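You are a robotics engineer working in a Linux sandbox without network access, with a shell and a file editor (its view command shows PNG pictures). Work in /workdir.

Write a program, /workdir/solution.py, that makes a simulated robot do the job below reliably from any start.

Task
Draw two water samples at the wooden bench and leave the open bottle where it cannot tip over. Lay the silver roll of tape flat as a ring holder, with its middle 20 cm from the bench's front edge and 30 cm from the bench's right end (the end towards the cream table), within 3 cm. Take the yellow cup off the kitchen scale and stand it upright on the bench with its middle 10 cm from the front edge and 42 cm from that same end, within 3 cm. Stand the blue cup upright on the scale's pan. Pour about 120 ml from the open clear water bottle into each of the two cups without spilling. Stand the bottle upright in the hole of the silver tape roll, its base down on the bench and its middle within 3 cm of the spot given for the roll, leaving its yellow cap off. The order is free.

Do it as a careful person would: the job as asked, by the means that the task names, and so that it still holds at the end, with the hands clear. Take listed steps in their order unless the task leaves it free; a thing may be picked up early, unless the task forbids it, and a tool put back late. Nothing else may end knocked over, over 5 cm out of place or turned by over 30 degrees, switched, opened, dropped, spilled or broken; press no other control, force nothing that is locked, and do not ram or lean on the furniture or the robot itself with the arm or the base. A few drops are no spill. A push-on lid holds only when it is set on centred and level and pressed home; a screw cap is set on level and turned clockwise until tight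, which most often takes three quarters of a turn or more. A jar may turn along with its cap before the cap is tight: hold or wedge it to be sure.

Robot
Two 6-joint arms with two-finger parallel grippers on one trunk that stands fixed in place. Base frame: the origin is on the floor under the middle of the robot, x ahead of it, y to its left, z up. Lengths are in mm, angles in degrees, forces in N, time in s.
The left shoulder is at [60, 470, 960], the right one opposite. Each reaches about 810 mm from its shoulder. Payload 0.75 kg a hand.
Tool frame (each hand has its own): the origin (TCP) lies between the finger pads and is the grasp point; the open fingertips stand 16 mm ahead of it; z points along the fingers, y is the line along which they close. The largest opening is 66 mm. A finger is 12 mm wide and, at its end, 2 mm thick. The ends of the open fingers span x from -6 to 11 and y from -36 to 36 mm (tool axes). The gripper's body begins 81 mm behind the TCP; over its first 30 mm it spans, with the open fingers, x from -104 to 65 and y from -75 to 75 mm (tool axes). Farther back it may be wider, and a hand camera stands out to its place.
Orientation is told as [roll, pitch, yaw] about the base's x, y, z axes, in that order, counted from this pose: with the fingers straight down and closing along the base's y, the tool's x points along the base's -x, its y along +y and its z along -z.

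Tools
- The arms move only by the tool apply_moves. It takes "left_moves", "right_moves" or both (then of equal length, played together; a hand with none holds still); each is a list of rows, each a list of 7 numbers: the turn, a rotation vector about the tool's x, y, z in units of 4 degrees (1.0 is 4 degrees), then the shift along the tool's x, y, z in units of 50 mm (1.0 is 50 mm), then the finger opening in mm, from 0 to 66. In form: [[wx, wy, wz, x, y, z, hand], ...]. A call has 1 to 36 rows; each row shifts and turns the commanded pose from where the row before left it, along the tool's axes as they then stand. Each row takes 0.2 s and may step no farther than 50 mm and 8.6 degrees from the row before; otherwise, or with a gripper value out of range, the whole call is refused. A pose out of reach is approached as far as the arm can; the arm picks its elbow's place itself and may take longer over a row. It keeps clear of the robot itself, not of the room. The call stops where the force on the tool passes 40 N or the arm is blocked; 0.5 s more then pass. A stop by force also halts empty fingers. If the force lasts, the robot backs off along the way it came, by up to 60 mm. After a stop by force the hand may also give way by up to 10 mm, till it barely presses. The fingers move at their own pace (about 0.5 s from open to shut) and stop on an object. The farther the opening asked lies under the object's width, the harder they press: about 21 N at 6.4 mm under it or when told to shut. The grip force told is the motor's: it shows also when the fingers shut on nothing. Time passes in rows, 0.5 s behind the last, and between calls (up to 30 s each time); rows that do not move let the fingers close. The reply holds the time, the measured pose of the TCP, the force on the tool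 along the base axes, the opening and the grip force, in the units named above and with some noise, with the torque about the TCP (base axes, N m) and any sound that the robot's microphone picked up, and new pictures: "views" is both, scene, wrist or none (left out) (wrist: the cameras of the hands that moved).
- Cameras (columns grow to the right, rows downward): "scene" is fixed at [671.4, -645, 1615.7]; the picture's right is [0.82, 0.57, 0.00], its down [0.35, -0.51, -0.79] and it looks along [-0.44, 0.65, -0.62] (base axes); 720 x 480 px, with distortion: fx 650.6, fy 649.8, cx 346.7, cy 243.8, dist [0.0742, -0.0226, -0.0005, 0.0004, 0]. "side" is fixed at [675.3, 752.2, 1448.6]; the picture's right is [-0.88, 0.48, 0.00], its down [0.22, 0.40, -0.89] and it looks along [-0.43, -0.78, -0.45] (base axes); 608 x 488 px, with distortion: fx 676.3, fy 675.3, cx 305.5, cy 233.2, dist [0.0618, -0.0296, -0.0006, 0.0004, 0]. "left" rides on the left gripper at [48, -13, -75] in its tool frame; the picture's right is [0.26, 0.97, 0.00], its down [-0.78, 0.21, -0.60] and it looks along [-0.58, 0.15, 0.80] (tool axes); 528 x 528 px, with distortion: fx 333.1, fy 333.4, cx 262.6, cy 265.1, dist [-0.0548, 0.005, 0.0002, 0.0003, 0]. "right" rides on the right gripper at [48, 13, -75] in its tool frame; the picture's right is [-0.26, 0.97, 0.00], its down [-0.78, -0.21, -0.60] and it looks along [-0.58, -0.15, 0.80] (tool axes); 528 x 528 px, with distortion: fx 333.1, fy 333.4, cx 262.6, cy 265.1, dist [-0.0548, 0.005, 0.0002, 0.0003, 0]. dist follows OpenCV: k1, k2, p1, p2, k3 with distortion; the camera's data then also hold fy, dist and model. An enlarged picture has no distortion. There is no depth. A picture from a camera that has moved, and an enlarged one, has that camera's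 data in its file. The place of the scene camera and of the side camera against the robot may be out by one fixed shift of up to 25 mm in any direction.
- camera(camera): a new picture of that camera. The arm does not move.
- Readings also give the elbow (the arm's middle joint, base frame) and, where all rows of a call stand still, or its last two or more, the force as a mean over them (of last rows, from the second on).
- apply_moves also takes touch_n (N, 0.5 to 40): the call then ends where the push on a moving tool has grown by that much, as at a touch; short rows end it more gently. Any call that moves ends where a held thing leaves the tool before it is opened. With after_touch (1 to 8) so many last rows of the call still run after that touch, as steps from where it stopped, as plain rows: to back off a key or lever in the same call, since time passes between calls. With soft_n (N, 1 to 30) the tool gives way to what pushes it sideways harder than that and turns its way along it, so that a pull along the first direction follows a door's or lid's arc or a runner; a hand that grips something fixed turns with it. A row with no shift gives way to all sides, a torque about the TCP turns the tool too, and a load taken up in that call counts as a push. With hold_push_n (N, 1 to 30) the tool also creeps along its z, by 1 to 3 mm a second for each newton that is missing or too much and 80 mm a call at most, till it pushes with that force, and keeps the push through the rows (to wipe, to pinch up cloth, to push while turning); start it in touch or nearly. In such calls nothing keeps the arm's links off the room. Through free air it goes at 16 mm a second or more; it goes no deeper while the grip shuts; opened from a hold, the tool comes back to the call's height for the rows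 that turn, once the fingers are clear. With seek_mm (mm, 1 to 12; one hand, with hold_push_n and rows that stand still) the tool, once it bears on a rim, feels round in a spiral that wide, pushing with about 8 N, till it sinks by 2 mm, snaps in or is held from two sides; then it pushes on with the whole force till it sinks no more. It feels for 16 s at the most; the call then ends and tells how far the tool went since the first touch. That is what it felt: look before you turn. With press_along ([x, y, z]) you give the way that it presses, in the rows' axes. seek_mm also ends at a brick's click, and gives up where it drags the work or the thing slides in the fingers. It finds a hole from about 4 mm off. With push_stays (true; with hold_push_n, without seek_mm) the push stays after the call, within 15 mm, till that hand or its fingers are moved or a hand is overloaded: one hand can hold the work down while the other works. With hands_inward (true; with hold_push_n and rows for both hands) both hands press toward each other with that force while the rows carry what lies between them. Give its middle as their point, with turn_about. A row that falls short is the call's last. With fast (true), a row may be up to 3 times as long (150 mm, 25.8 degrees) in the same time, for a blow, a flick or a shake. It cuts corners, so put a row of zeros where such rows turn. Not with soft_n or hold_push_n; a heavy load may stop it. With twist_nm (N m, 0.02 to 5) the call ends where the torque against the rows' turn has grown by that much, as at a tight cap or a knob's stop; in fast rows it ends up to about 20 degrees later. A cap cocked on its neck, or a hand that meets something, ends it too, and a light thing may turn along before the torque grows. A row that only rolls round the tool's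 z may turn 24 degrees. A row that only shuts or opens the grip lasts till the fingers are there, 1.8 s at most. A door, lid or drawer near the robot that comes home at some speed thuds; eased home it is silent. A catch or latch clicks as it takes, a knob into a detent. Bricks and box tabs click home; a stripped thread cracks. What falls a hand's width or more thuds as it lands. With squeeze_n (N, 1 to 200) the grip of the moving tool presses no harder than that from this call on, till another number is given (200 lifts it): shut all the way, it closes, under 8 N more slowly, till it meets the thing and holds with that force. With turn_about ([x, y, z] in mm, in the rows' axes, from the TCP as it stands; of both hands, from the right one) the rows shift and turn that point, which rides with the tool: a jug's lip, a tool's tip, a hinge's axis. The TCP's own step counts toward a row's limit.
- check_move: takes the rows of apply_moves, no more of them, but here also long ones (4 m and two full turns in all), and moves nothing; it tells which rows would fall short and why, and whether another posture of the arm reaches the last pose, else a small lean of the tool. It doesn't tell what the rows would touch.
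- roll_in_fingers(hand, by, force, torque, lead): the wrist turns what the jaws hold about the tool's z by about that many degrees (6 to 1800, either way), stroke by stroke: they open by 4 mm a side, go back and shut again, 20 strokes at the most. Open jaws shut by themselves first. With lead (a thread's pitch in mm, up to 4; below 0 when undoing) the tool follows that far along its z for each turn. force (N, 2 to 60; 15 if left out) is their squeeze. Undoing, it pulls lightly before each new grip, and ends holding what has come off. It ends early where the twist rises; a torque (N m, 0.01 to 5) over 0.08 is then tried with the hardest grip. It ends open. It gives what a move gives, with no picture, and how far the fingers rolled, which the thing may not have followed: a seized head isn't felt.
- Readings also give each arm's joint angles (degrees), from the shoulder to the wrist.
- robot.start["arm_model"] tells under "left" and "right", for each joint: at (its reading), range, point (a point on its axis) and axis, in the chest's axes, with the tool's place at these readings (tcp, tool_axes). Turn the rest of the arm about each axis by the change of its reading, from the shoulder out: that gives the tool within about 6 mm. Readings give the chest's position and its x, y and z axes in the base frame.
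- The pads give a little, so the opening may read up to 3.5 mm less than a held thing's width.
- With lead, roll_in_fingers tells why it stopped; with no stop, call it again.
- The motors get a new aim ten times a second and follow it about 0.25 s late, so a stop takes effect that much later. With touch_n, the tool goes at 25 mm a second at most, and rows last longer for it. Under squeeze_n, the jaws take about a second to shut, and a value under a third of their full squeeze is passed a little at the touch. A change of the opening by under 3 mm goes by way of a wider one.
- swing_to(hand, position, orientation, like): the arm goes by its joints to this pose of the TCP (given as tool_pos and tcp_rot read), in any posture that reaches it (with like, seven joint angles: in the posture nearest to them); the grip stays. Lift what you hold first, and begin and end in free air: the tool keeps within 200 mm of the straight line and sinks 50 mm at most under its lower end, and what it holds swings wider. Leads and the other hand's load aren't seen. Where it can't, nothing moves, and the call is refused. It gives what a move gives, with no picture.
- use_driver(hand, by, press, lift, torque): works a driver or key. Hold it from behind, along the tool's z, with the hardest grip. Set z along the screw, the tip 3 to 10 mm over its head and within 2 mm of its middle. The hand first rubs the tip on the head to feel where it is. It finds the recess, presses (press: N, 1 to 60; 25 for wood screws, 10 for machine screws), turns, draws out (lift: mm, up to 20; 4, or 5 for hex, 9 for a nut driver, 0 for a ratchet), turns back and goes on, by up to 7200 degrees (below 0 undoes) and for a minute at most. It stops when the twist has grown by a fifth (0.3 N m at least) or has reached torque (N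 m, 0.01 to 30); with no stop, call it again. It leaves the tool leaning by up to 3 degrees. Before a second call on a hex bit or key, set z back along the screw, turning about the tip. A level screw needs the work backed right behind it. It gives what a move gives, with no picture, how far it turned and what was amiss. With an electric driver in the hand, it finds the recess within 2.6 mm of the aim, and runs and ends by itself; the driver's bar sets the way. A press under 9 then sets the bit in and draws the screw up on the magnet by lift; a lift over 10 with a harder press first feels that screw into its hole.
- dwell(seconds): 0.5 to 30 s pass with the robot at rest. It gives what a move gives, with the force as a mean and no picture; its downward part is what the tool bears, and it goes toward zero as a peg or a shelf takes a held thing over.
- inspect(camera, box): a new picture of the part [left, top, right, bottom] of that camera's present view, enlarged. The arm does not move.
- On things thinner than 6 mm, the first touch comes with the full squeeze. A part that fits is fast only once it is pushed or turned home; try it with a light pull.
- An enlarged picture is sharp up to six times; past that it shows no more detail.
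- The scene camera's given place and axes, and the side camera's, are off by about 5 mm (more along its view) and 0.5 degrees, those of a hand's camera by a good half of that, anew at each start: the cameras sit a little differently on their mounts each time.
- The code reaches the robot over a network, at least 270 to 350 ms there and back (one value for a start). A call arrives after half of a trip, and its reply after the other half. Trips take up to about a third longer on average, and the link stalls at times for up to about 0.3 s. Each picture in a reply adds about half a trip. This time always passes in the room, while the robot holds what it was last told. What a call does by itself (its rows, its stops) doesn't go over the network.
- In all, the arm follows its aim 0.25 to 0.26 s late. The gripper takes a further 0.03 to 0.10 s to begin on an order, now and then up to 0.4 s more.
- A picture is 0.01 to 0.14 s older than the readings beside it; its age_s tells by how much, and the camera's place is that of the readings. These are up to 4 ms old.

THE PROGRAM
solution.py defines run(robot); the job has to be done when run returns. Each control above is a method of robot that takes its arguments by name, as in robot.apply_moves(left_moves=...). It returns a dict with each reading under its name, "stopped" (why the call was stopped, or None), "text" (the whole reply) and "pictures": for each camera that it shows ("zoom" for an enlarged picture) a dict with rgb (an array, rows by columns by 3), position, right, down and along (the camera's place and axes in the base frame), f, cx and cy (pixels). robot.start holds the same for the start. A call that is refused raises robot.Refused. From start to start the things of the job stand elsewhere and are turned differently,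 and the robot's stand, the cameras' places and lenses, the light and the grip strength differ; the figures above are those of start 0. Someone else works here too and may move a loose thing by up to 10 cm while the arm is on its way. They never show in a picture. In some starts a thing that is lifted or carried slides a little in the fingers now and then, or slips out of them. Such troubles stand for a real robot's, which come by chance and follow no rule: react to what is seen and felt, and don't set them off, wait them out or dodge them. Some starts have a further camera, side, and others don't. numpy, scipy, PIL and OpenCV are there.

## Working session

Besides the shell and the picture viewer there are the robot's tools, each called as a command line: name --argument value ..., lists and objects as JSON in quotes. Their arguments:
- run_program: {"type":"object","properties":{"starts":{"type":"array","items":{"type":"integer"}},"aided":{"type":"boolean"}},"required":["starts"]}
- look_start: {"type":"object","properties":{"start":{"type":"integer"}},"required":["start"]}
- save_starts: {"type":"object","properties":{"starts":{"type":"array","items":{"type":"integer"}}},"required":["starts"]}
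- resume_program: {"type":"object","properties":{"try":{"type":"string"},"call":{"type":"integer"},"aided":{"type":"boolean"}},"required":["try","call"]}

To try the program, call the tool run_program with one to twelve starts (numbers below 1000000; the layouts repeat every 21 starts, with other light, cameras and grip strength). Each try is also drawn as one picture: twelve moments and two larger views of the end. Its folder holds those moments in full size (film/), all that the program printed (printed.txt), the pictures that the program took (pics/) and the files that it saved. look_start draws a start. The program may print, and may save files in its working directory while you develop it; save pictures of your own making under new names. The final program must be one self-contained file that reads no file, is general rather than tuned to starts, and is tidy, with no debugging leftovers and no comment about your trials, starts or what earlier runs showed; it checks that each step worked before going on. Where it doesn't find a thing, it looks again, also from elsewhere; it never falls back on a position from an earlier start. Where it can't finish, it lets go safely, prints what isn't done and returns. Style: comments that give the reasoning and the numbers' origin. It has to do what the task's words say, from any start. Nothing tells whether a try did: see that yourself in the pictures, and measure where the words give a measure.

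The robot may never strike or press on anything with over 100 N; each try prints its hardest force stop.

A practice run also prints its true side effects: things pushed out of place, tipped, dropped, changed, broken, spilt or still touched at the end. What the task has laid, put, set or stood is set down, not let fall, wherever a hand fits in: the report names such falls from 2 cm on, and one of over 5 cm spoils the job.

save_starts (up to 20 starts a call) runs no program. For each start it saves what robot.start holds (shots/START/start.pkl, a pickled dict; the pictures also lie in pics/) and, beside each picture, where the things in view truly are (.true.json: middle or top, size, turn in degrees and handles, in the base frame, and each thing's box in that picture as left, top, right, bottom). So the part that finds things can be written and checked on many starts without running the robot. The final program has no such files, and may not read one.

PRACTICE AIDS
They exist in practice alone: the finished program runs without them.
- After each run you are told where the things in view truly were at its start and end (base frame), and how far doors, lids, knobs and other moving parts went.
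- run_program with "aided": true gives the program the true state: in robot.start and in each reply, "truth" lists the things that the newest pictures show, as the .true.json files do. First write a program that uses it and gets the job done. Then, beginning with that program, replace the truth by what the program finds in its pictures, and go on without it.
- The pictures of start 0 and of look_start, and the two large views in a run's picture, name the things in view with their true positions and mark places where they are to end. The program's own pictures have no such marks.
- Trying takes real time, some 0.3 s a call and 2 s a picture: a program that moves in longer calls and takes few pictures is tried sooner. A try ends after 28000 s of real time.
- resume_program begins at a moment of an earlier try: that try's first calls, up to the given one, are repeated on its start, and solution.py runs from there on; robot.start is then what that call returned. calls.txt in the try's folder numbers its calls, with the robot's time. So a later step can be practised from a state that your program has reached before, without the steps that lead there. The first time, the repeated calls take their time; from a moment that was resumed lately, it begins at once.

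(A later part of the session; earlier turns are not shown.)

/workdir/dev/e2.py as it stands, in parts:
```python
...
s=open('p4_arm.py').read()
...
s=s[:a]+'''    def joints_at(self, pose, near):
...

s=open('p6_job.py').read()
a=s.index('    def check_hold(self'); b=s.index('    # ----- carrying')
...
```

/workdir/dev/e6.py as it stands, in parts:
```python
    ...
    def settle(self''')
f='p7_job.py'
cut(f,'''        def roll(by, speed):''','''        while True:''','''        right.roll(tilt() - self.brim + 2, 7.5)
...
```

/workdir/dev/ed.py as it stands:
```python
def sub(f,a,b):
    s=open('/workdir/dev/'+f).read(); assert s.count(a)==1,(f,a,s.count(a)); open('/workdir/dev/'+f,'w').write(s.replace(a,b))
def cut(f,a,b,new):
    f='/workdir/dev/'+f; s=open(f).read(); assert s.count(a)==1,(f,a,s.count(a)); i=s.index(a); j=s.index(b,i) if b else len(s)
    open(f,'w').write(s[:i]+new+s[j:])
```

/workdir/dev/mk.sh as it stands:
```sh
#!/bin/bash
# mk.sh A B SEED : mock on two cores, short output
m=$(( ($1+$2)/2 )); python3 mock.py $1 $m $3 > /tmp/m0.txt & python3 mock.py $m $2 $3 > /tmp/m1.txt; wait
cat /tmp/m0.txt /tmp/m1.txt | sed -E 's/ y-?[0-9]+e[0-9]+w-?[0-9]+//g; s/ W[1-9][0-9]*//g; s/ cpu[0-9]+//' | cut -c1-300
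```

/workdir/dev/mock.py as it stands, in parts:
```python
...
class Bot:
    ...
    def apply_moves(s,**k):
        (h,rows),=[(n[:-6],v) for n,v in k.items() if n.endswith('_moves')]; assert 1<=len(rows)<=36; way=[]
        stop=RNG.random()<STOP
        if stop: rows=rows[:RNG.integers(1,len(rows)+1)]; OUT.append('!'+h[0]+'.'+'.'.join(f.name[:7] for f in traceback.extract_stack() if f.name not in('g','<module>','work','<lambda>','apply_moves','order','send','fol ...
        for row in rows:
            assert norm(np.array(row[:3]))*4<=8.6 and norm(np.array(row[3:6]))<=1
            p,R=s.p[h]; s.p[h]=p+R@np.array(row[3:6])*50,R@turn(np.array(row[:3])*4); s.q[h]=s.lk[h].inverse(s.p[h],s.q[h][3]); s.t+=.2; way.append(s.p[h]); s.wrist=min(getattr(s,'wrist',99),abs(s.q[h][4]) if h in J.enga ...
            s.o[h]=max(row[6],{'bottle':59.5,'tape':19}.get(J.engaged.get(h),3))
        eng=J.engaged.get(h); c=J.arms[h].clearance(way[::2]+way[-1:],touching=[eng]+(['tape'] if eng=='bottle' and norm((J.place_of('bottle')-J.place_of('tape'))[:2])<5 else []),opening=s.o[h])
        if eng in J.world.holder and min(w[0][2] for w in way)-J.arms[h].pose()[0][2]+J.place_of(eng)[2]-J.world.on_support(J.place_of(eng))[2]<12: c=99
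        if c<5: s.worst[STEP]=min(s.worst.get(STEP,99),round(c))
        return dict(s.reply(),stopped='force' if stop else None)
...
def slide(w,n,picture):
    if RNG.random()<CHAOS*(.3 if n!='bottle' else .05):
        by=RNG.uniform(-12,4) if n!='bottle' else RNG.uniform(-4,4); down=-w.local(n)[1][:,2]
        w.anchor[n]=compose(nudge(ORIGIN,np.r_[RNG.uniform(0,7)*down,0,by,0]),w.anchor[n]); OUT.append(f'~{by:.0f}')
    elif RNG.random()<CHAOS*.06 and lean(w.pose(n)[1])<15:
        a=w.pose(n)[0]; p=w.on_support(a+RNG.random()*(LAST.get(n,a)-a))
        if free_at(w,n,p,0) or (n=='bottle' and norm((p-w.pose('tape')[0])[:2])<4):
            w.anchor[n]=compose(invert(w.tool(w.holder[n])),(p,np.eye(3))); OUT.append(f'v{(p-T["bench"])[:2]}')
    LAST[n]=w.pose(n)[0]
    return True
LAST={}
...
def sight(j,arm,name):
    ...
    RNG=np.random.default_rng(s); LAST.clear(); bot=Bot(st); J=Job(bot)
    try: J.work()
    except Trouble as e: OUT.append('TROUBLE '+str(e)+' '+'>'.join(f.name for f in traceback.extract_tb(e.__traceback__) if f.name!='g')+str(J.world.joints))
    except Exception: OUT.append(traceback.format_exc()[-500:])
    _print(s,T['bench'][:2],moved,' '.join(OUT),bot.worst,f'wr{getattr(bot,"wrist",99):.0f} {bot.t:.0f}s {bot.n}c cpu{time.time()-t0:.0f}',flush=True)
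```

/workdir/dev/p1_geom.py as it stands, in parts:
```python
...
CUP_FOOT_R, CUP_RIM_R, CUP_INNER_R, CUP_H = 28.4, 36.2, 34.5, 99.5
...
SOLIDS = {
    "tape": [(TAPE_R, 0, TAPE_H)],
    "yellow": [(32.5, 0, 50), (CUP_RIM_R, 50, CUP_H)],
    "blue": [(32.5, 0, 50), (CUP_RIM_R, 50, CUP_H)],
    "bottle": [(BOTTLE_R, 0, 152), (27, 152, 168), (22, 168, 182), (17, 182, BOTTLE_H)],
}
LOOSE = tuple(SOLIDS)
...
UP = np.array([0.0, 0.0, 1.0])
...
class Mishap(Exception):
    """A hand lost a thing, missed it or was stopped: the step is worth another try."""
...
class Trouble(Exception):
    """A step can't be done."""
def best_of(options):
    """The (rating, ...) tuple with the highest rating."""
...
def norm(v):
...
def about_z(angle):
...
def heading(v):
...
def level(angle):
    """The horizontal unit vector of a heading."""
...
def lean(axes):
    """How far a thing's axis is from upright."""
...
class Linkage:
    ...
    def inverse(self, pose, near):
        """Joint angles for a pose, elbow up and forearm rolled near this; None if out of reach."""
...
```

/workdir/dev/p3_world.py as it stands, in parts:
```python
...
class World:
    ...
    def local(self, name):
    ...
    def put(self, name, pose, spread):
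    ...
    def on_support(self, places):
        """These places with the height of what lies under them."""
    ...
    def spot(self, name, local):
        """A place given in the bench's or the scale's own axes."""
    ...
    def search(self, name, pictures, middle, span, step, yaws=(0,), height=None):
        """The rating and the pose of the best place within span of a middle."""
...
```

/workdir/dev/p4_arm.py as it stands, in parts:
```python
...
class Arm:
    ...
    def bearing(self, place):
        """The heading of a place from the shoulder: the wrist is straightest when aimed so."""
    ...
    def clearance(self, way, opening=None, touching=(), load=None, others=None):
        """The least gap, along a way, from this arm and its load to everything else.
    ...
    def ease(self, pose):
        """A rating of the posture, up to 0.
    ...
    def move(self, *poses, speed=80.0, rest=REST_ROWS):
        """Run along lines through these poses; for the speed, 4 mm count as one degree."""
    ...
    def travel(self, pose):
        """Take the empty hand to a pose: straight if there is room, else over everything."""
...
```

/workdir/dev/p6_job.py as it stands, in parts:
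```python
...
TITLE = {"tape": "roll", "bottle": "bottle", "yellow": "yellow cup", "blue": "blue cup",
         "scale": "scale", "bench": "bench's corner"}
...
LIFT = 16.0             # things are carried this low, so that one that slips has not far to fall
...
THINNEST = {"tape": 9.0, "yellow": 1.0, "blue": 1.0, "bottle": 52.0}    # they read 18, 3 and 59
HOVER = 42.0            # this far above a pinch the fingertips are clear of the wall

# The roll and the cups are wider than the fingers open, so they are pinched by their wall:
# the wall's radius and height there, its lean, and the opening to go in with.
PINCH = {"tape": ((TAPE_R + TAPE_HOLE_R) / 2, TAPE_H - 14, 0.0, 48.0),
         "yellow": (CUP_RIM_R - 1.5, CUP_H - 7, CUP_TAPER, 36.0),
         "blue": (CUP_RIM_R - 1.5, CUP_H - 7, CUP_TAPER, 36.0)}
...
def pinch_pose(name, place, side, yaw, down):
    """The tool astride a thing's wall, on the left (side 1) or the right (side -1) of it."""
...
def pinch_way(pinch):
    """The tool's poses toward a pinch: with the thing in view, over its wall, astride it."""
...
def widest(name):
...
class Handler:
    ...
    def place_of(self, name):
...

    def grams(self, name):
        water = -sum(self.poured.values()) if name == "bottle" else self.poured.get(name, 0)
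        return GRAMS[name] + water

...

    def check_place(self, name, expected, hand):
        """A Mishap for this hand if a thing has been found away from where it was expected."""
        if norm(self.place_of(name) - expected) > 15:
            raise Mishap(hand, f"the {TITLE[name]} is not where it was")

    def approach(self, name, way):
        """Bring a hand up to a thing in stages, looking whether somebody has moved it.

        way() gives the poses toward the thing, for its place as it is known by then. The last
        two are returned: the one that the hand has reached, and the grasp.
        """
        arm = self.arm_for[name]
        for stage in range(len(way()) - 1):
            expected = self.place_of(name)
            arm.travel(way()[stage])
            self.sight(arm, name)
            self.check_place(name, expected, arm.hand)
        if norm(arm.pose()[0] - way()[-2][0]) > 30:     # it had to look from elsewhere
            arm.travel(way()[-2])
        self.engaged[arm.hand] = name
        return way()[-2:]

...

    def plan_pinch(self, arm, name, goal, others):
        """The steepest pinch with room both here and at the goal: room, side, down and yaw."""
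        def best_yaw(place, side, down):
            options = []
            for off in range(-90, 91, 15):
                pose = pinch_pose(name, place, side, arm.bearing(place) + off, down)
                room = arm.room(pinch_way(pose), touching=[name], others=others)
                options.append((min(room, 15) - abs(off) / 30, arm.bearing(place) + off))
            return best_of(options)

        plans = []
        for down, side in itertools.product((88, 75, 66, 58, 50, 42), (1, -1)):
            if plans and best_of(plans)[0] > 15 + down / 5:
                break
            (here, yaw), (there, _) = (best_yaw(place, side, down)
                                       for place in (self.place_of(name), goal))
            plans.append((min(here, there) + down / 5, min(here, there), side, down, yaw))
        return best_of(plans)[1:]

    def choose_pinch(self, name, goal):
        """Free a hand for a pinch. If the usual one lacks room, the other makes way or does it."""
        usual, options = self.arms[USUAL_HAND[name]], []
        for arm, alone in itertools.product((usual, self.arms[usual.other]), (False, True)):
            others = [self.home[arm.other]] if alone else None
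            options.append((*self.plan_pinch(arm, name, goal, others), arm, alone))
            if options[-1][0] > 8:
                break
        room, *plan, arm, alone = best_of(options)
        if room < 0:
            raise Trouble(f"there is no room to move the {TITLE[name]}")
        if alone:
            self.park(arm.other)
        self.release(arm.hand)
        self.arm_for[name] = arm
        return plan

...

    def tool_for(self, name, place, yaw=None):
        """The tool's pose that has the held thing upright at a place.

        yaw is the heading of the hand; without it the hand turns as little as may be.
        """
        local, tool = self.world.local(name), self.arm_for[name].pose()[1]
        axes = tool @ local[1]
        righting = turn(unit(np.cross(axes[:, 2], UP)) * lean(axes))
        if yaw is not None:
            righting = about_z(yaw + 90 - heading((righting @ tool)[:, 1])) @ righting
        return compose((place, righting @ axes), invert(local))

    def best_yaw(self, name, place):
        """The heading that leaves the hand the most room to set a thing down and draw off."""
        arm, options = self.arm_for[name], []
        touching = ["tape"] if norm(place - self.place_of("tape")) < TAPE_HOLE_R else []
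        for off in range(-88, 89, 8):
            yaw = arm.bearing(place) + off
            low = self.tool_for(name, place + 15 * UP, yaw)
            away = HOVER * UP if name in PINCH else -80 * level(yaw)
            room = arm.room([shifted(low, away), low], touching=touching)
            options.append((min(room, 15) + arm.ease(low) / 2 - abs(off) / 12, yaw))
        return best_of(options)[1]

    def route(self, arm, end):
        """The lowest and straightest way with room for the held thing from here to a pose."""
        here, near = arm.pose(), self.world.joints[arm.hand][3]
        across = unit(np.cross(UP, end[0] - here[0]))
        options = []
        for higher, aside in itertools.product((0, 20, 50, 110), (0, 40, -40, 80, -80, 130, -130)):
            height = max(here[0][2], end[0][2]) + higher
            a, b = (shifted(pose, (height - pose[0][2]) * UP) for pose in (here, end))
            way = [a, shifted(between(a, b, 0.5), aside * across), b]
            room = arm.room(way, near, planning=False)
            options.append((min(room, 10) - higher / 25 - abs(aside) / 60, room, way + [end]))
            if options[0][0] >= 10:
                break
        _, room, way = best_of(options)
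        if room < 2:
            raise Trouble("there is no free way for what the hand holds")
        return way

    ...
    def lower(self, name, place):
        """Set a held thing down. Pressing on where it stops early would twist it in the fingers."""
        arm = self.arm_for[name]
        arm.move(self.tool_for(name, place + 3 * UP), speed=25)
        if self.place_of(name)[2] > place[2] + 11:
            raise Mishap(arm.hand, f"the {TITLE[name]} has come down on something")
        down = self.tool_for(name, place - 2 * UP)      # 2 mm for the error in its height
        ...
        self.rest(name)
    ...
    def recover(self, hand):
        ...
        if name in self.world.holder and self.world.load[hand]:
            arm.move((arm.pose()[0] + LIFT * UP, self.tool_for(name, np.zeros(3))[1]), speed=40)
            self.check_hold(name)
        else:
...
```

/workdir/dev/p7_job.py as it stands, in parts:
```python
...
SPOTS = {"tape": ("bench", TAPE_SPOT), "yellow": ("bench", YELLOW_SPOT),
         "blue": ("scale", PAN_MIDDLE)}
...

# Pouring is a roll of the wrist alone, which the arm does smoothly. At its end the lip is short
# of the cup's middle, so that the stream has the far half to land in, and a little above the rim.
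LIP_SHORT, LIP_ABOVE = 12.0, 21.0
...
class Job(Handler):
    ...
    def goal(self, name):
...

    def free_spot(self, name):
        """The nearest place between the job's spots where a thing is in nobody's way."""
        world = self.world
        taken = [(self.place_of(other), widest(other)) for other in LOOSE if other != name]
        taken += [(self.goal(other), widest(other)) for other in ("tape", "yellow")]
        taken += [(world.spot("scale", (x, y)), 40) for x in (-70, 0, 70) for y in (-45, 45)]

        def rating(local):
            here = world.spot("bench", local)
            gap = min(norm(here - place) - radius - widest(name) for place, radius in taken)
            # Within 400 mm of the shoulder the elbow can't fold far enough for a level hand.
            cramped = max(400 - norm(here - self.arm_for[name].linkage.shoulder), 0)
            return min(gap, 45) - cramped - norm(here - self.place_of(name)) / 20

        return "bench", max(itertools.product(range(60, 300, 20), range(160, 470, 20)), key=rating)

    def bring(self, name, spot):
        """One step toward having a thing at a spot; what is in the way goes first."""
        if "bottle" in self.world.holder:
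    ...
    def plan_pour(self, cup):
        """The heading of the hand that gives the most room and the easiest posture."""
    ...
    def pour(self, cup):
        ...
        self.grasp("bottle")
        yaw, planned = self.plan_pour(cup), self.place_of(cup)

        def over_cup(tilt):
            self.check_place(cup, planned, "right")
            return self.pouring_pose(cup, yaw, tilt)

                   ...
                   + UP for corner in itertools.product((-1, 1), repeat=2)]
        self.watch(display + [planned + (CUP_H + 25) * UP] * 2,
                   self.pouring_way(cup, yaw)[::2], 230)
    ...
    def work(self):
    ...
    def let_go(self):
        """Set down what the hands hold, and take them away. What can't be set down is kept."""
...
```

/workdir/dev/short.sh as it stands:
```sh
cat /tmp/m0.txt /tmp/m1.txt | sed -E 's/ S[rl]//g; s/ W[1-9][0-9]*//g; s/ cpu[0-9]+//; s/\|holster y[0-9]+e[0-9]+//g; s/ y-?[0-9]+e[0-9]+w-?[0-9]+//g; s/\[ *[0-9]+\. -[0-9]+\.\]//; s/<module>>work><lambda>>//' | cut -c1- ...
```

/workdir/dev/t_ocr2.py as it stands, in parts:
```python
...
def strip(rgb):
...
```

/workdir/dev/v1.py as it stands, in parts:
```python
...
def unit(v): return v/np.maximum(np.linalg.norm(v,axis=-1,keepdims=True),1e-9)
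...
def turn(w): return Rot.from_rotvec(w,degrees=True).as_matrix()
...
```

```bash
cd /workdir/dev; python3 - <<'E'
from ed import sub, cut
f='p6_job.py'
cut(f,'    def check_place(self, name, expected, hand):','    def approach(self','''    def check_places(self, expected, hand):
        """A Mishap for this hand if a thing has been found away from where it was expected."""
        for name, place in expected.items():
            if norm(self.place_of(name) - place) > 15:
                raise Mishap(hand, f"the {TITLE[name]} is not where it was")

''')
sub(f,'''            expected = self.place_of(name)
            arm.travel(way()[stage])
            self.sight(arm, name)
            self.check_place(name, expected, arm.hand)
''','''            expected = self.standing()
            arm.travel(way()[stage])
            self.sight(arm, name)
            self.check_places(expected, arm.hand)
''')
sub(f,'''    def grams(self, name):''','''    def standing(self):
        return {name: self.place_of(name) for name in LOOSE if name not in self.world.holder}

    def grams(self, name):''')
cut(f,'    def plan_pinch(self','    def choose_pinch(self','''    def plan_pinch(self, arm, name, goal, others):
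        """A steep pinch with room and ease both here and at the goal: room, side, down and yaw."""
        def best_yaw(place, side, down):
            options = []
            for off in range(-90, 91, 15):
                yaw = arm.bearing(place) + off
                pose = pinch_pose(name, place, side, yaw, down)
                room = min(arm.room(pinch_way(pose), touching=[name], others=others), 15)
                options.append((room + arm.ease(pose) / 2 - abs(off) / 30, room, yaw))
            return best_of(options)

        plans = []
        for down, side in itertools.product((88, 75, 66, 58, 50, 42), (1, -1)):
            if plans and best_of(plans)[0] > 15 + down / 5:
                break
            ratings, rooms, yaws = zip(*(best_yaw(place, side, down)
                                         for place in (self.place_of(name), goal)))
            plans.append((min(ratings) + down / 5, min(rooms), side, down, yaws[0]))
        return best_of(plans)[1:]

''')
cut(f,'    def tool_for(self','    def best_yaw(self, name, place)','''    def righted(self, name, yaw=None):
        """The tool's axes with the held thing upright.

        yaw is the heading of the hand; without it the hand turns as little as may be.
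        """
        axes = self.world.pose(name)[1]
        tool = turn(unit(np.cross(axes[:, 2], UP)) * lean(axes)) @ self.arm_for[name].pose()[1]
        return tool if yaw is None else about_z(yaw + 90 - heading(tool[:, 1])) @ tool

    def tool_for(self, name, place, yaw=None):
        """The tool's pose that has the held thing standing at a place.

        Righting a thing that has pivoted in a pinch may stretch the arm too far. It then keeps a
        slight lean, with the edge of its foot at the place's height, and rights itself when let go.
        """
        arm, upright = self.arm_for[name], self.righted(name, yaw)

        def leaning(by):
            axes = turn(by * level(arm.bearing(place) - 90)) @ upright
            foot = place + SOLIDS[name][0][0] * math.radians(by) * UP
            return foot - axes @ self.world.local(name)[0], axes

        return max(map(leaning, SAFE_LEANS if name in PINCH else [0]),
                   key=lambda pose: min(arm.ease(pose), EASY))

''')
sub(f,'''HOVER = 42.0            # this far above a pinch the fingertips are clear of the wall
''','''HOVER = 42.0            # this far above a pinch the fingertips are clear of the wall
SAFE_LEANS = range(0, 13, 2)    # degrees; by its shape, an empty cup tips over at 30
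EASY = -7.0             # the ease of an arm whose elbow is about 50 degrees from straight
''')
sub(f,'''        if room < 2:
            raise Trouble("there is no free way''','''        if room < 2 or arm.clearance([end]) < -3:
            raise Trouble("there is no free way''')
sub(f,'''        arm.move(self.tool_for(name, place + 3 * UP), speed=25)
        if self.place_of(name)[2] > place[2] + 11:
''','''        near = self.tool_for(name, place + 3 * UP)
        arm.move(near, speed=25)
        if arm.pose()[0][2] > near[0][2] + 8:
''')
sub(f,'''            arm.move((arm.pose()[0] + LIFT * UP, self.tool_for(name, np.zeros(3))[1]), speed=40)
''','''            hanging = arm.pose()[0] + self.righted(name) @ self.world.local(name)[0]
            arm.move(self.tool_for(name, hanging + LIFT * UP), speed=40)
''')
f='p7_job.py'
cut(f,'    def free_spot(self','    def bring(self','''    def free_spot(self, name):
        """The nearest place among the job's spots where a thing is in nobody's way."""
        world, shoulder = self.world, self.arm_for[name].linkage.shoulder
        others = [other for other in LOOSE if other != name]
        taken = [(self.place_of(other), widest(other)) for other in others]
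        taken += [(self.goal(other), widest(other)) for other in others if other in SPOTS]
        taken += [(world.spot("scale", (x, y)), 40) for x in (-70, 0, 70) for y in (-45, 0, 45)]
        nearest, farthest = PINCH_RANGE if name in PINCH else BOTTLE_RANGE

        def rating(local):
            here = world.spot("bench", local)
            gap = min(norm((here - place)[:2]) - radius - widest(name) for place, radius in taken)
            awkward = max(nearest - norm(here - shoulder), norm(here - shoulder) - farthest, 0)
            return gap > 5, min(gap, 45) - awkward - norm(here - self.place_of(name)) / 20

        return "bench", max(SPARE_PLACES, key=rating)

''')
sub(f,'''
# Pouring is a roll''','''
# Where a thing may be set aside, in the bench's axes: round the job's spots, and on the strip
# in front of the scale. And how far from its shoulder an arm's elbow lets it grasp with ease.
SPARE_PLACES = [*itertools.product(range(60, 300, 20), range(160, 470, 20)),
                *itertools.product([45], range(500, 570, 20))]
PINCH_RANGE, BOTTLE_RANGE = (300, 620), (400, 760)

# Pouring is a roll''')
sub(f,'''        yaw, planned = self.plan_pour(cup), self.place_of(cup)

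        def over_cup(tilt):
            self.check_place(cup, planned, "right")
''','''        yaw, expected = self.plan_pour(cup), self.standing()

        def over_cup(tilt):
            self.check_places({cup: expected[cup]}, "right")
''')
sub(f,'''[planned + (CUP_H + 25) * UP] * 2''','''[expected[cup] + (CUP_H + 25) * UP] * 2''')
sub(f,'''        self.check_place(cup, planned, "right")
        if cup not''','''        self.check_places(expected, "right")
        if cup not''')
sub('mock.py','''    try: J.work()
    except Trouble as e: OUT.append('TROUBLE '+str(e)+' '+'>'.join(f.name for f in traceback.extract_tb(e.__traceback__) if f.name!='g')+str(J.world.joints))
    except Exception: OUT.append(traceback.format_exc()[-500:])
''','''    for go in range(2):
        try:
            try: J.work(); break
            except Trouble as e: OUT.append(('TROUBLE ' if go else 'trouble ')+str(e)+' '+'>'.join(f.name for f in traceback.extract_tb(e.__traceback__) if f.name!='g'))
            J.let_go()
        except Exception: OUT.append(traceback.format_exc()[-500:]); break
''')
E
cat > bad.sh <<'E'
# the last events before each trouble, and clearances under 0
sh short.sh 5000 | python3 -c "
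import sys,re
n=0
for l in sys.stdin:
    n+=1; m=re.search('trouble|TROUBLE|Error',l); neg=re.search(r': -\d',l) or re.search(r' wr[0-5] ',l)
    if m: print(l.split()[0],'FAIL' if 'TROUBLE' in l or 'Error' in l else 'ok', l[max(m.start()-${1:-150},0):m.start()+${2:-130}].strip())
    elif neg: print(l.split()[0],'tight',l[l.rfind('{'):].strip())
print(n,'runs')"
E
export OMP_NUM_THREADS=1 OPENBLAS_NUM_THREADS=1; ./mk.sh 0 21 >/dev/null; cat /tmp/m0.txt /tmp/m1.txt | sed -E 's/ S[rl]//g; s/ W[1-9][0-9]*//g; s/\|(pour|holster)[^|]*//g' | cut -c1-170 | awk '!s[$2$3$4]++'; time CHAOS=1 ./mk.sh 0 168 > /dev/null; sh bad.sh
```

```text
0 [ 298. -450.]  |tape (15) r1,88,43 y76e64w82 |yellow (15) l1,58,-39 y-56e61w57 |blue (15) l1,66,-54 y-37e56w70 |withdraw {} wr19 235s 98c cpu2
2 [ 248. -550.]  |tape (15) r-1,88,32 y30e86w73 |yellow (13) l-1,42,-49 y-64e58w38 |blue (15) l1,50,-64 y-48e68w46 |withdraw {} wr25 236s 98c cpu2
3 [ 248. -500.]  |tape (15) r-1,88,47 y35e78w76 |yellow (15) l-1,50,-46 y-62e65w45 |blue (15) l1,66,-62 y-44e59w69 |withdraw {} wr19 234s 98c cpu2
6 [ 298. -500.]  |tape (15) r-1,88,38 y32e63w82 |yellow (15) l-1,50,-42 y-58e55w49 |blue (15) l1,50,-58 y-41e67w47 |withdraw {} wr23 232s 98c cpu2
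8 [ 248. -450.]  |tape (15) r-1,88,53 y40e68w80 |yellow (15) l1,66,-42 y-60e60w67 |blue (15) l1,75,-58 y-41e59w79 |withdraw {} wr21 233s 98c cpu2
11 ok w (15) l1,50,-46 >yellow[128. 545.] |pour |yellow (15) l1,50,-49 >yellow[202. 571.] |pour >bottle[337. 444.] |pour >bottle[356. 531.] |pour B0,102,13 trouble there is no free way for what the hand holds pour>carry>route |holster |bottle |pour >yellow[247. 582.] |pour B8,102,11 >y
19 ok >blue[ 37. 469.] |pour B-8,102,19 v[259. 449.] |pour >bottle[294. 443.] |pour B-16,102,23 w-33 |yellow (15) l-1,66,-42 ~-1 |blue (15) l1,75,-63 ~-10 trouble there is no free way for what the hand holds bring>put>carry>route |blue |blue (15) l1,75,-61 >blue[ 58. 539.] |blue (15)
50 tight {'put:blue': -2} wr28 244s 104c
57 tight {'pour:blue': -12} wr18 404s 209c
69 tight {'put:yellow': -1} wr18 342s 153c
71 tight {'pour:yellow': -23} wr32 297s 142c
91 tight {'pour:blue': -12} wr9 260s 116c
96 tight {'pour:yellow': -2} wr18 336s 156c
109 FAIL 347. 449.] |pour >bottle[405. 512.] |pour B0,102,25 >yellow[184. 531.] |pour |yellow (15) l1,66,-35 >yellow[233. 532.] |pour >bottle[401. 606.] |pour trouble there is no room to grasp the bottle pour>grasp>reach_round_bottle |pour TROUBLE there is no room to grasp the bottle <mod
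113 tight {'pour:yellow': -14} wr17 271s 123c
120 tight {'put:yellow': -2} wr24 270s 122c
144 tight {'pour:blue': -17} wr20 256s 112c
146 tight {'put:blue': -2} wr27 410s 214c
164 tight {'pour:blue': -11} wr17 265s 117c
167 tight {'pour:yellow': -5} wr25 252s 112c
168 runs
real	3m53.766s
user	7m36.483s
sys	0m0.257s
```

```bash
cd /workdir/dev; python3 - <<'E'
from ed import sub, cut
f='p6_job.py'
sub(f,'''        plans = []
        for down, side in itertools.product((88, 75, 66, 58, 50, 42), (1, -1)):
''','''        # On the first side, the thing hangs where the hand's camera sees it best.
        plans, sides = [], (1, -1) if arm.hand == "left" else (-1, 1)
        for down, side in itertools.product((88, 75, 66, 58, 50, 42), sides):
''')
sub(f,'''            plans.append((min(ratings) + down / 5, min(rooms), side, down, yaws[0]))
''','''            rating = min(ratings) + down / 5 - 2 * sides.index(side)
            plans.append((rating, min(rooms), side, down, yaws[0]))
''')
sub('mock.py',"        if c<5: s.worst[STEP]=min(s.worst.get(STEP,99),round(c))","""        where='.'.join(f.name[:7] for f in traceback.extract_stack() if f.name not in('g','<module>','work','<lambda>','apply_moves','order','send','follow','bring','put','pour','holster','grasp','move'))
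        if c<5: s.worst[STEP]=min(s.worst.get(STEP,99),round(c)); OUT.append(f'#{h[0]}.{where}{c:.0f}')
        e=min(s.lk[h].inverse(p,0)[2] for p in way)
        if e<38: OUT.append(f'E{h[0]}.{where}{e:.0f}')""")
E
export OMP_NUM_THREADS=1 OPENBLAS_NUM_THREADS=1; (for s in 57 71 91; do CHAOS=1 python3 mock.py $s $((s+1)); done > /tmp/m0.txt & for s in 113 144 164 19 11; do CHAOS=1 python3 mock.py $s $((s+1)); done > /tmp/m1.txt; wait); sh short.sh 900
```

```text
57   |tape (15) r-1,88,44 |pour >yellow[144. 518.] |pour |yellow (15) l1,66,-31 ~-2 |pour B-8,102,22 w-31 |yellow (15) l1,58,-37 ~-11 ~-1 |blue (15) l1,66,-52 |pour >blue[236. 529.] |blue (15) l1,50,-25 ~-2 |pour B-0,122,20 >blue[148. 523.] |blue (15) l1,66,-31 ~-10 >blue[270. 530.] |blue (15) l1,42,-23 >blue[149. 613.] |blue (15) l1,66,-38 >blue[167. 542.] |blue (15) l1,66,-28 v[207. 563.] >blue[170. 543.] |blue (15) l1,66,-28 |pour B-0,122,20 v[254. 444.] #r.recover.release3 #r.recover.release-12 |pour B16,122,11 w-27 |withdraw {'pour:blue': -12} wr18 404s 209c
71   |tape (15) r-1,88,53 ~-3 ~-7 |pour B-16,102,18 v[262. 432.] #r.recover.release-23 |pour >bottle[236. 416.] |pour B-16,102,20 >yellow[170. 582.] |pour |yellow (15) l1,75,-43 >bottle[270. 429.] |pour |yellow (15) l1,75,-43 >yellow[167. 614.] |pour |yellow (15) l1,75,-41 >yellow[212. 619.] |pour |yellow (15) l1,75,-37 >yellow[275. 600.] |pour |yellow (15) l1,66,-20 ~-4 |pour B-16,102,18 w-33 |yellow (15) l1,66,-41 |blue (15) l1,75,-58 |pour ~2 w-37 |withdraw {'pour:yellow': -23} wr32 297s 142c
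91   |tape (15) r-1,88,36 ~1 |pour B-8,102,20 w-32 |yellow (15) l1,50,-42 >yellow[210. 540.] |yellow (15) l1,50,-29 ~-0 |blue (15) l1,50,-58 ~2 |pour v[265. 439.] #r.recover.release-0 #r.recover.release-11 >bottle[231. 451.] |pour B32,122,10 >blue[253. 614.] |blue (15) l1,50,-36 ~0 |pour >bottle[311. 438.] |pour >bottle[408. 448.] |pour B0,102,17 trouble there is no free way for what the hand holds pour>carry>route |holster |bottle |pour B-0,102,17 TROUBLE there is no free way for what the hand holds <module>>work><lambda>>pour>carry>route |holster |bottle {'pour:blue': -11} wr5 333s 156c
113   |tape (15) r-1,88,53 >yellow[193. 610.] |tape (15) r-1,88,53 |pour |yellow (15) l1,75,-39 ~-6 |pour B-16,102,18 v[277. 447.] #r.recover.release-14 |pour B-8,102,12 w-33 |yellow (15) l1,66,-41 ~1 |blue (15) l1,75,-58 |pour w-33 |withdraw {'pour:yellow': -14} wr17 271s 123c
144   |tape (15) r-1,88,49 ~1 |pour B-16,102,17 |holster ~-1 |yellow (15) l1,66,-42 |blue (15) l1,75,-58 |pour v[272. 431.] #r.recover.release-17 |pour B8,122,11 w-29 |withdraw {'pour:blue': -17} wr20 256s 112c
164   |tape (15) r-1,88,39 >tape[112. 261.] |tape (15) r-1,88,33 |pour B-0,102,25 ~2 w-35 |yellow (15) l1,50,-42 >yellow[240. 587.] |yellow (15) l1,50,-24 ~-2 |blue (15) l1,50,-58 ~-0 |pour v[274. 446.] #r.recover.release-11 >bottle[317. 361.] |pour B0,122,11 w-28 |withdraw {'pour:blue': -11} wr17 260s 115c
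19   |tape (15) r-1,88,48 |pour B-16,102,24 v[259. 449.] #r.recover.release-14 |pour >blue[ 37. 469.] |pour B-8,102,19 v[259. 449.] |pour >bottle[294. 443.] |pour B-16,102,23 w-33 |yellow (15) l1,66,-42 ~-1 |blue (15) l1,75,-63 ~-10 trouble there is no free way for what the hand holds bring>put>carry>route #l.let_go.attempt.recover1 |blue |blue (15) l1,75,-61 >blue[ 58. 539.] |blue (15) l1,75,-57 v[ 56. 533.] |blue (15) l1,75,-58 >blue[ 56. 494.] |blue (15) l1,75,-60 |pour B0,122,21 w-29 |withdraw {'pour:yellow': -14, 'put:blue': 1} wr22 361s 171c
11   |tape (15) r-1,88,39 |pour >yellow[181. 534.] |pour |yellow (15) l1,50,-46 >yellow[128. 545.] |pour |yellow (15) l1,50,-49 >yellow[202. 571.] |pour >bottle[337. 444.] |pour >bottle[356. 531.] |pour B0,102,13 trouble there is no free way for what the hand holds pour>carry>route |holster |bottle |pour >yellow[247. 582.] |pour B8,102,11 >yellow[278. 618.] |pour |yellow (15) l1,50,-19 ~4 |pour B8,102,15 w-32 |yellow (15) l1,50,-41 >yellow[253. 568.] |yellow (15) l1,50,-24 >yellow[ 66. 450.] |yellow (15) l1,50,-90 >yellow[144. 403.] |yellow (15) l1,42,-41 ~-1 |blue (15) l1,50,-58 ~-4 |pour w-33 v[200. 300.] |withdraw {} wr3 376s 174c
```

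```bash
cd /workdir/dev; python3 - <<'E'
from ed import sub, cut
sub('p6_job.py','''        if room < 2 or arm.clearance([end]) < -3:
''','''        if room < min(arm.clearance([here]) - 2, 2) or arm.clearance([end]) < -3:
''')
sub('mock.py',"p=w.on_support(a+RNG.random()*(LAST.get(n,a)-a))","p=w.on_support(a+(n!='bottle')*RNG.random()*(LAST.get(n,a)-a))")
E
cat > bad.sh <<'E'
# the last events before each trouble, and clearances under 0
sh short.sh 5000 | python3 -c "
import sys,re
n=0
for l in sys.stdin:
    n+=1; m=re.search('trouble|TROUBLE|Error',l); neg=re.search(r'#\S+-\d| E[rl]\.',l) or re.search(r' wr[0-5] ',l)
    if m: print(l.split()[0],'FAIL' if 'TROUBLE' in l or 'Error' in l else 'ok', l[max(m.start()-${1:-150},0):m.start()+${2:-130}].strip())
    elif neg: print(l.split()[0],'tight',l[max(neg.start()-70,0):neg.start()+50].strip())
print(n,'runs')"
E
export OMP_NUM_THREADS=1 OPENBLAS_NUM_THREADS=1; time CHAOS=.8 ./mk.sh 0 336 > /dev/null; sh bad.sh
```

```text
5 tight 102,24 w-31 |yellow (15) l1,58,-39 ~-12 |blue (15) l1,66,-49 ~-11 ~-11 El.release37 El.release37 |pour w-31 |withdraw {}
11 ok w (15) l1,50,-46 >yellow[128. 545.] |pour |yellow (15) l1,50,-49 >yellow[202. 571.] |pour >bottle[337. 444.] |pour >bottle[356. 531.] |pour B0,102,13 trouble there is no free way for what the hand holds pour>carry>route |holster |bottle |pour >yellow[247. 582.] |pour B8,102,11 w-
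32 tight 32   |tape (15) r-1,88,39 ~-8 Er.release37 >tape[165. 340.] |tape (15) r-1,88,2
50 tight 2 ~-9 |blue (15) l1,75,-58 >blue[ 52. 591.] |blue (15) l1,75,-54 ~-10 #l.carry-2 |pour w-28 |withdraw {'put:blue': -2} w
59 tight 59   |tape (15) r-1,88,39 ~-8 Er.release38 >yellow[250. 561.] |pour >bottle[244
61 tight 61   |tape (15) r-1,88,48 ~-12 Er.release35 |pour Er.reach_r.approac.travel36 B-
71 tight low (15) l1,58,-50 ~-9 |pour >blue[138. 594.] |blue (15) l1,75,-45 ~-7 El.release34 |pour B0,122,20 El.watch.travel37 w-
73 tight ,45 >tape[ 69. 228.] |tape (15) r-1,88,39 ~-11 #r.carry3 ~-6 #r.lower3 Er.release35 |pour Er.reach_r.approac.travel36 B0
75 tight |pour B-16,102,21 >yellow[142. 584.] |pour |yellow (15) l1,75,-46 ~-11 El.release37 |pour >blue[ 37. 462.] |pour B-16,10
109 FAIL 347. 449.] |pour >bottle[405. 512.] |pour B0,102,25 >yellow[184. 531.] |pour |yellow (15) l1,66,-35 >yellow[233. 532.] |pour >bottle[401. 606.] |pour trouble there is no room to grasp the bottle pour>grasp>reach_round_bottle |pour TROUBLE there is no room to grasp the bottle <mod
124 tight 124   |tape (15) r-1,88,48 ~-11 Er.release37 |pour Er.reach_r.approac.travel38 B-
126 FAIL 126   |tape (15) r-1,88,43 |pour >bottle[306. 447.] |pour >bottle[347. 514.] |pour trouble there is no room to grasp the bottle pour>grasp>reach_round_bottle |pour TROUBLE there is no room to grasp the bottle <mod
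150 tight 47 |pour >blue[ 53. 483.] |pour B-8,102,20 w-34 |yellow (15) l1,58,-46 El.carry33 ~3 #l.carry.settle5 |blue (15) l1,66,-
158 tight 158   |tape (15) r-1,88,39 ~-9 #r.carry5 Er.release36 |pour Er.reach_r.approac.travel37 B-
166 tight 166   |tape (15) r-1,88,48 ~-12 #r.carry3 Er.release34 |pour Er.reach_r.approac.travel36 B-
172 tight pour B-0,122,11 w-29 |yellow (15) l1,50,-44 |blue (15) l1,66,-58 ~-12 #l.carry-3 |pour v[200. 300.] |pour B0,102,8 ~-2 w
218 tight 218   |tape (15) r-1,88,53 ~-12 #r.carry.settle3 Er.release36 |pour Er.reach_r.approac.travel37 B-
234 tight ) r-1,88,47 |pour B-8,102,20 ~-1 w-31 |yellow (15) l1,58,-46 ~-12 ~-10 El.release36 El.release36 |blue (15) l1,66,-62 |p
270 tight 66,-42 |blue (15) l1,75,-58 >blue[203. 598.] |blue (15) l1,75,-39 ~-11 El.release38 |pour |holster ~3 v[200. 300.] |with
286 tight 286   |tape (15) r-1,88,46 ~-12 ~-11 #r.carry.settle3 Er.release31 |pour Er.reach_r.approac.travel33 B-
292 tight 16,102,24 w-33 |yellow (15) l1,66,-42 ~-6 |blue (15) l1,75,-59 ~-4 ~-5 El.release38 |pour w-33 ~1 |withdraw {} wr21 235s
295 tight 39 ~-1 |blue (15) l1,66,-54 >blue[ 55. 604.] |blue (15) l1,66,-47 ~-5 #l.carry-1 |pour ~-2 |holster v[200. 300.] |withdr
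300 FAIL 300   |tape (15) r-1,88,38 ~-5 |pour >bottle[293. 431.] |pour >bottle[345. 489.] |pour >bottle[362. 528.] |pour >bottle[377. 586.] |pour trouble there is no room to grasp the bottle pour>grasp>reach_round_bottle |pour TROUBLE there is no room to grasp the bottle <mod
306 tight .] |tape (15) r-1,88,38 ~-10 #r.carry2 ~-10 #r.carry.settle5 #r.lower3 Er.release37 |pour B-16,102,21 w-33 ~-3 |yellow (
309 tight 609.] |blue (15) l1,66,-48 >blue[ 57. 652.] |blue (15) l1,66,-42 ~-11 #l.carry-3 |pour >blue[172. 585.] |blue (15) l1,66
319 tight >bottle[222. 350.] |bottle B-32,102,25 |tape (15) r-1,88,40 ~-5 ~-10 #r.carry.settle-2 #r.release.grip-2 #r.release-2 #
323 tight 323   |tape (15) r-1,88,53 ~-11 Er.release38 |pour B-16,102,18 ~3 w-37 |yellow (1
332 tight 332   |tape (15) r-1,88,39 ~-9 Er.release36 |pour Er.reach_r.approac.travel37 B0
336 runs
real	7m28.063s
user	14m33.126s
sys	0m0.677s
```

```bash
cd /workdir/dev; export OMP_NUM_THREADS=1 OPENBLAS_NUM_THREADS=1; time WHAT=bottle,bottle,blue,blue,tape ./mk.sh 0 252 7 > /dev/null; sh bad.sh; CORNER=298,-550 CHAOS=.5 ./mk.sh 0 42 > /dev/null; sh bad.sh; sh short.sh | head -3; python3 build.py
```

```text
252 runs
42 runs
0   |tape (15) r-1,88,32 |pour B-8,102,20 w-33 |yellow (4) (4) (-15) (15) r-1,42,33 |blue (15) l1,42,-60 |pour B0,122,20 |holster W0 ~-1 |withdraw {} wr18 282s 118c
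1   |tape (15) r-1,88,32 |pour B-0,102,11 |holster v[200. 300.] |yellow (4) (4) (-16) (15) r-1,42,33 >yellow[177. 621.] |yellow (-43) (4) (15) r-1,42,38 >yellow[131. 555.] |yellow (-64) (4) (15) r-1,58,37 |blue (15) l1,42,-60 |pou
2   |tape (15) r-1,88,28 |pour B-8,102,16 |holster W0 v[200. 300.] |yellow (3) (3) (15) r-1,42,63 ~-7 >yellow[ 45. 412.] |yellow (-10) (3) (15) r-1,88,50 |blue (15) l1,42,-60 |pour >blue[173. 580.] |blue (15) l1,42,-47 ~-4 |pour B
2238 lines
real	5m10.646s
user	9m51.553s
sys	0m0.644s
```

```bash
cd /workdir/dev; cat force_a.py; cat > force_d.py <<'E'

# forced: things set down with a lean; blue first moved into the yellow's way
_tf = Job.tool_for
def _tool_for(j, name, place, yaw=None):
    global SAFE_LEANS
    SAFE_LEANS = [10] if not getattr(j, 'staging', 0) else range(0, 13, 2)
    return _tf(j, name, place, yaw)
Job.tool_for = _tool_for
_pour = Job.pour
def _forced_pour(j, cup):
    if not hasattr(j, 'staging') or j.staging:
        j.staging = 1
        j.put('blue', ('bench', (70, 445)))
        j.staging = 0
        return
    return _pour(j, cup)
Job.pour = _forced_pour
E
python3 build.py force force_d.py
```

```text
USUAL_HAND.update(yellow='right')
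_bring = Job.bring
def bring(self, name, spot):
    if not hasattr(self, 'aside'):
        self.put('bottle', ('bench', (270, 440)))
        self.aside = True
        return
    return _bring(self, name, spot)
Job.bring = bring
2255 lines
```

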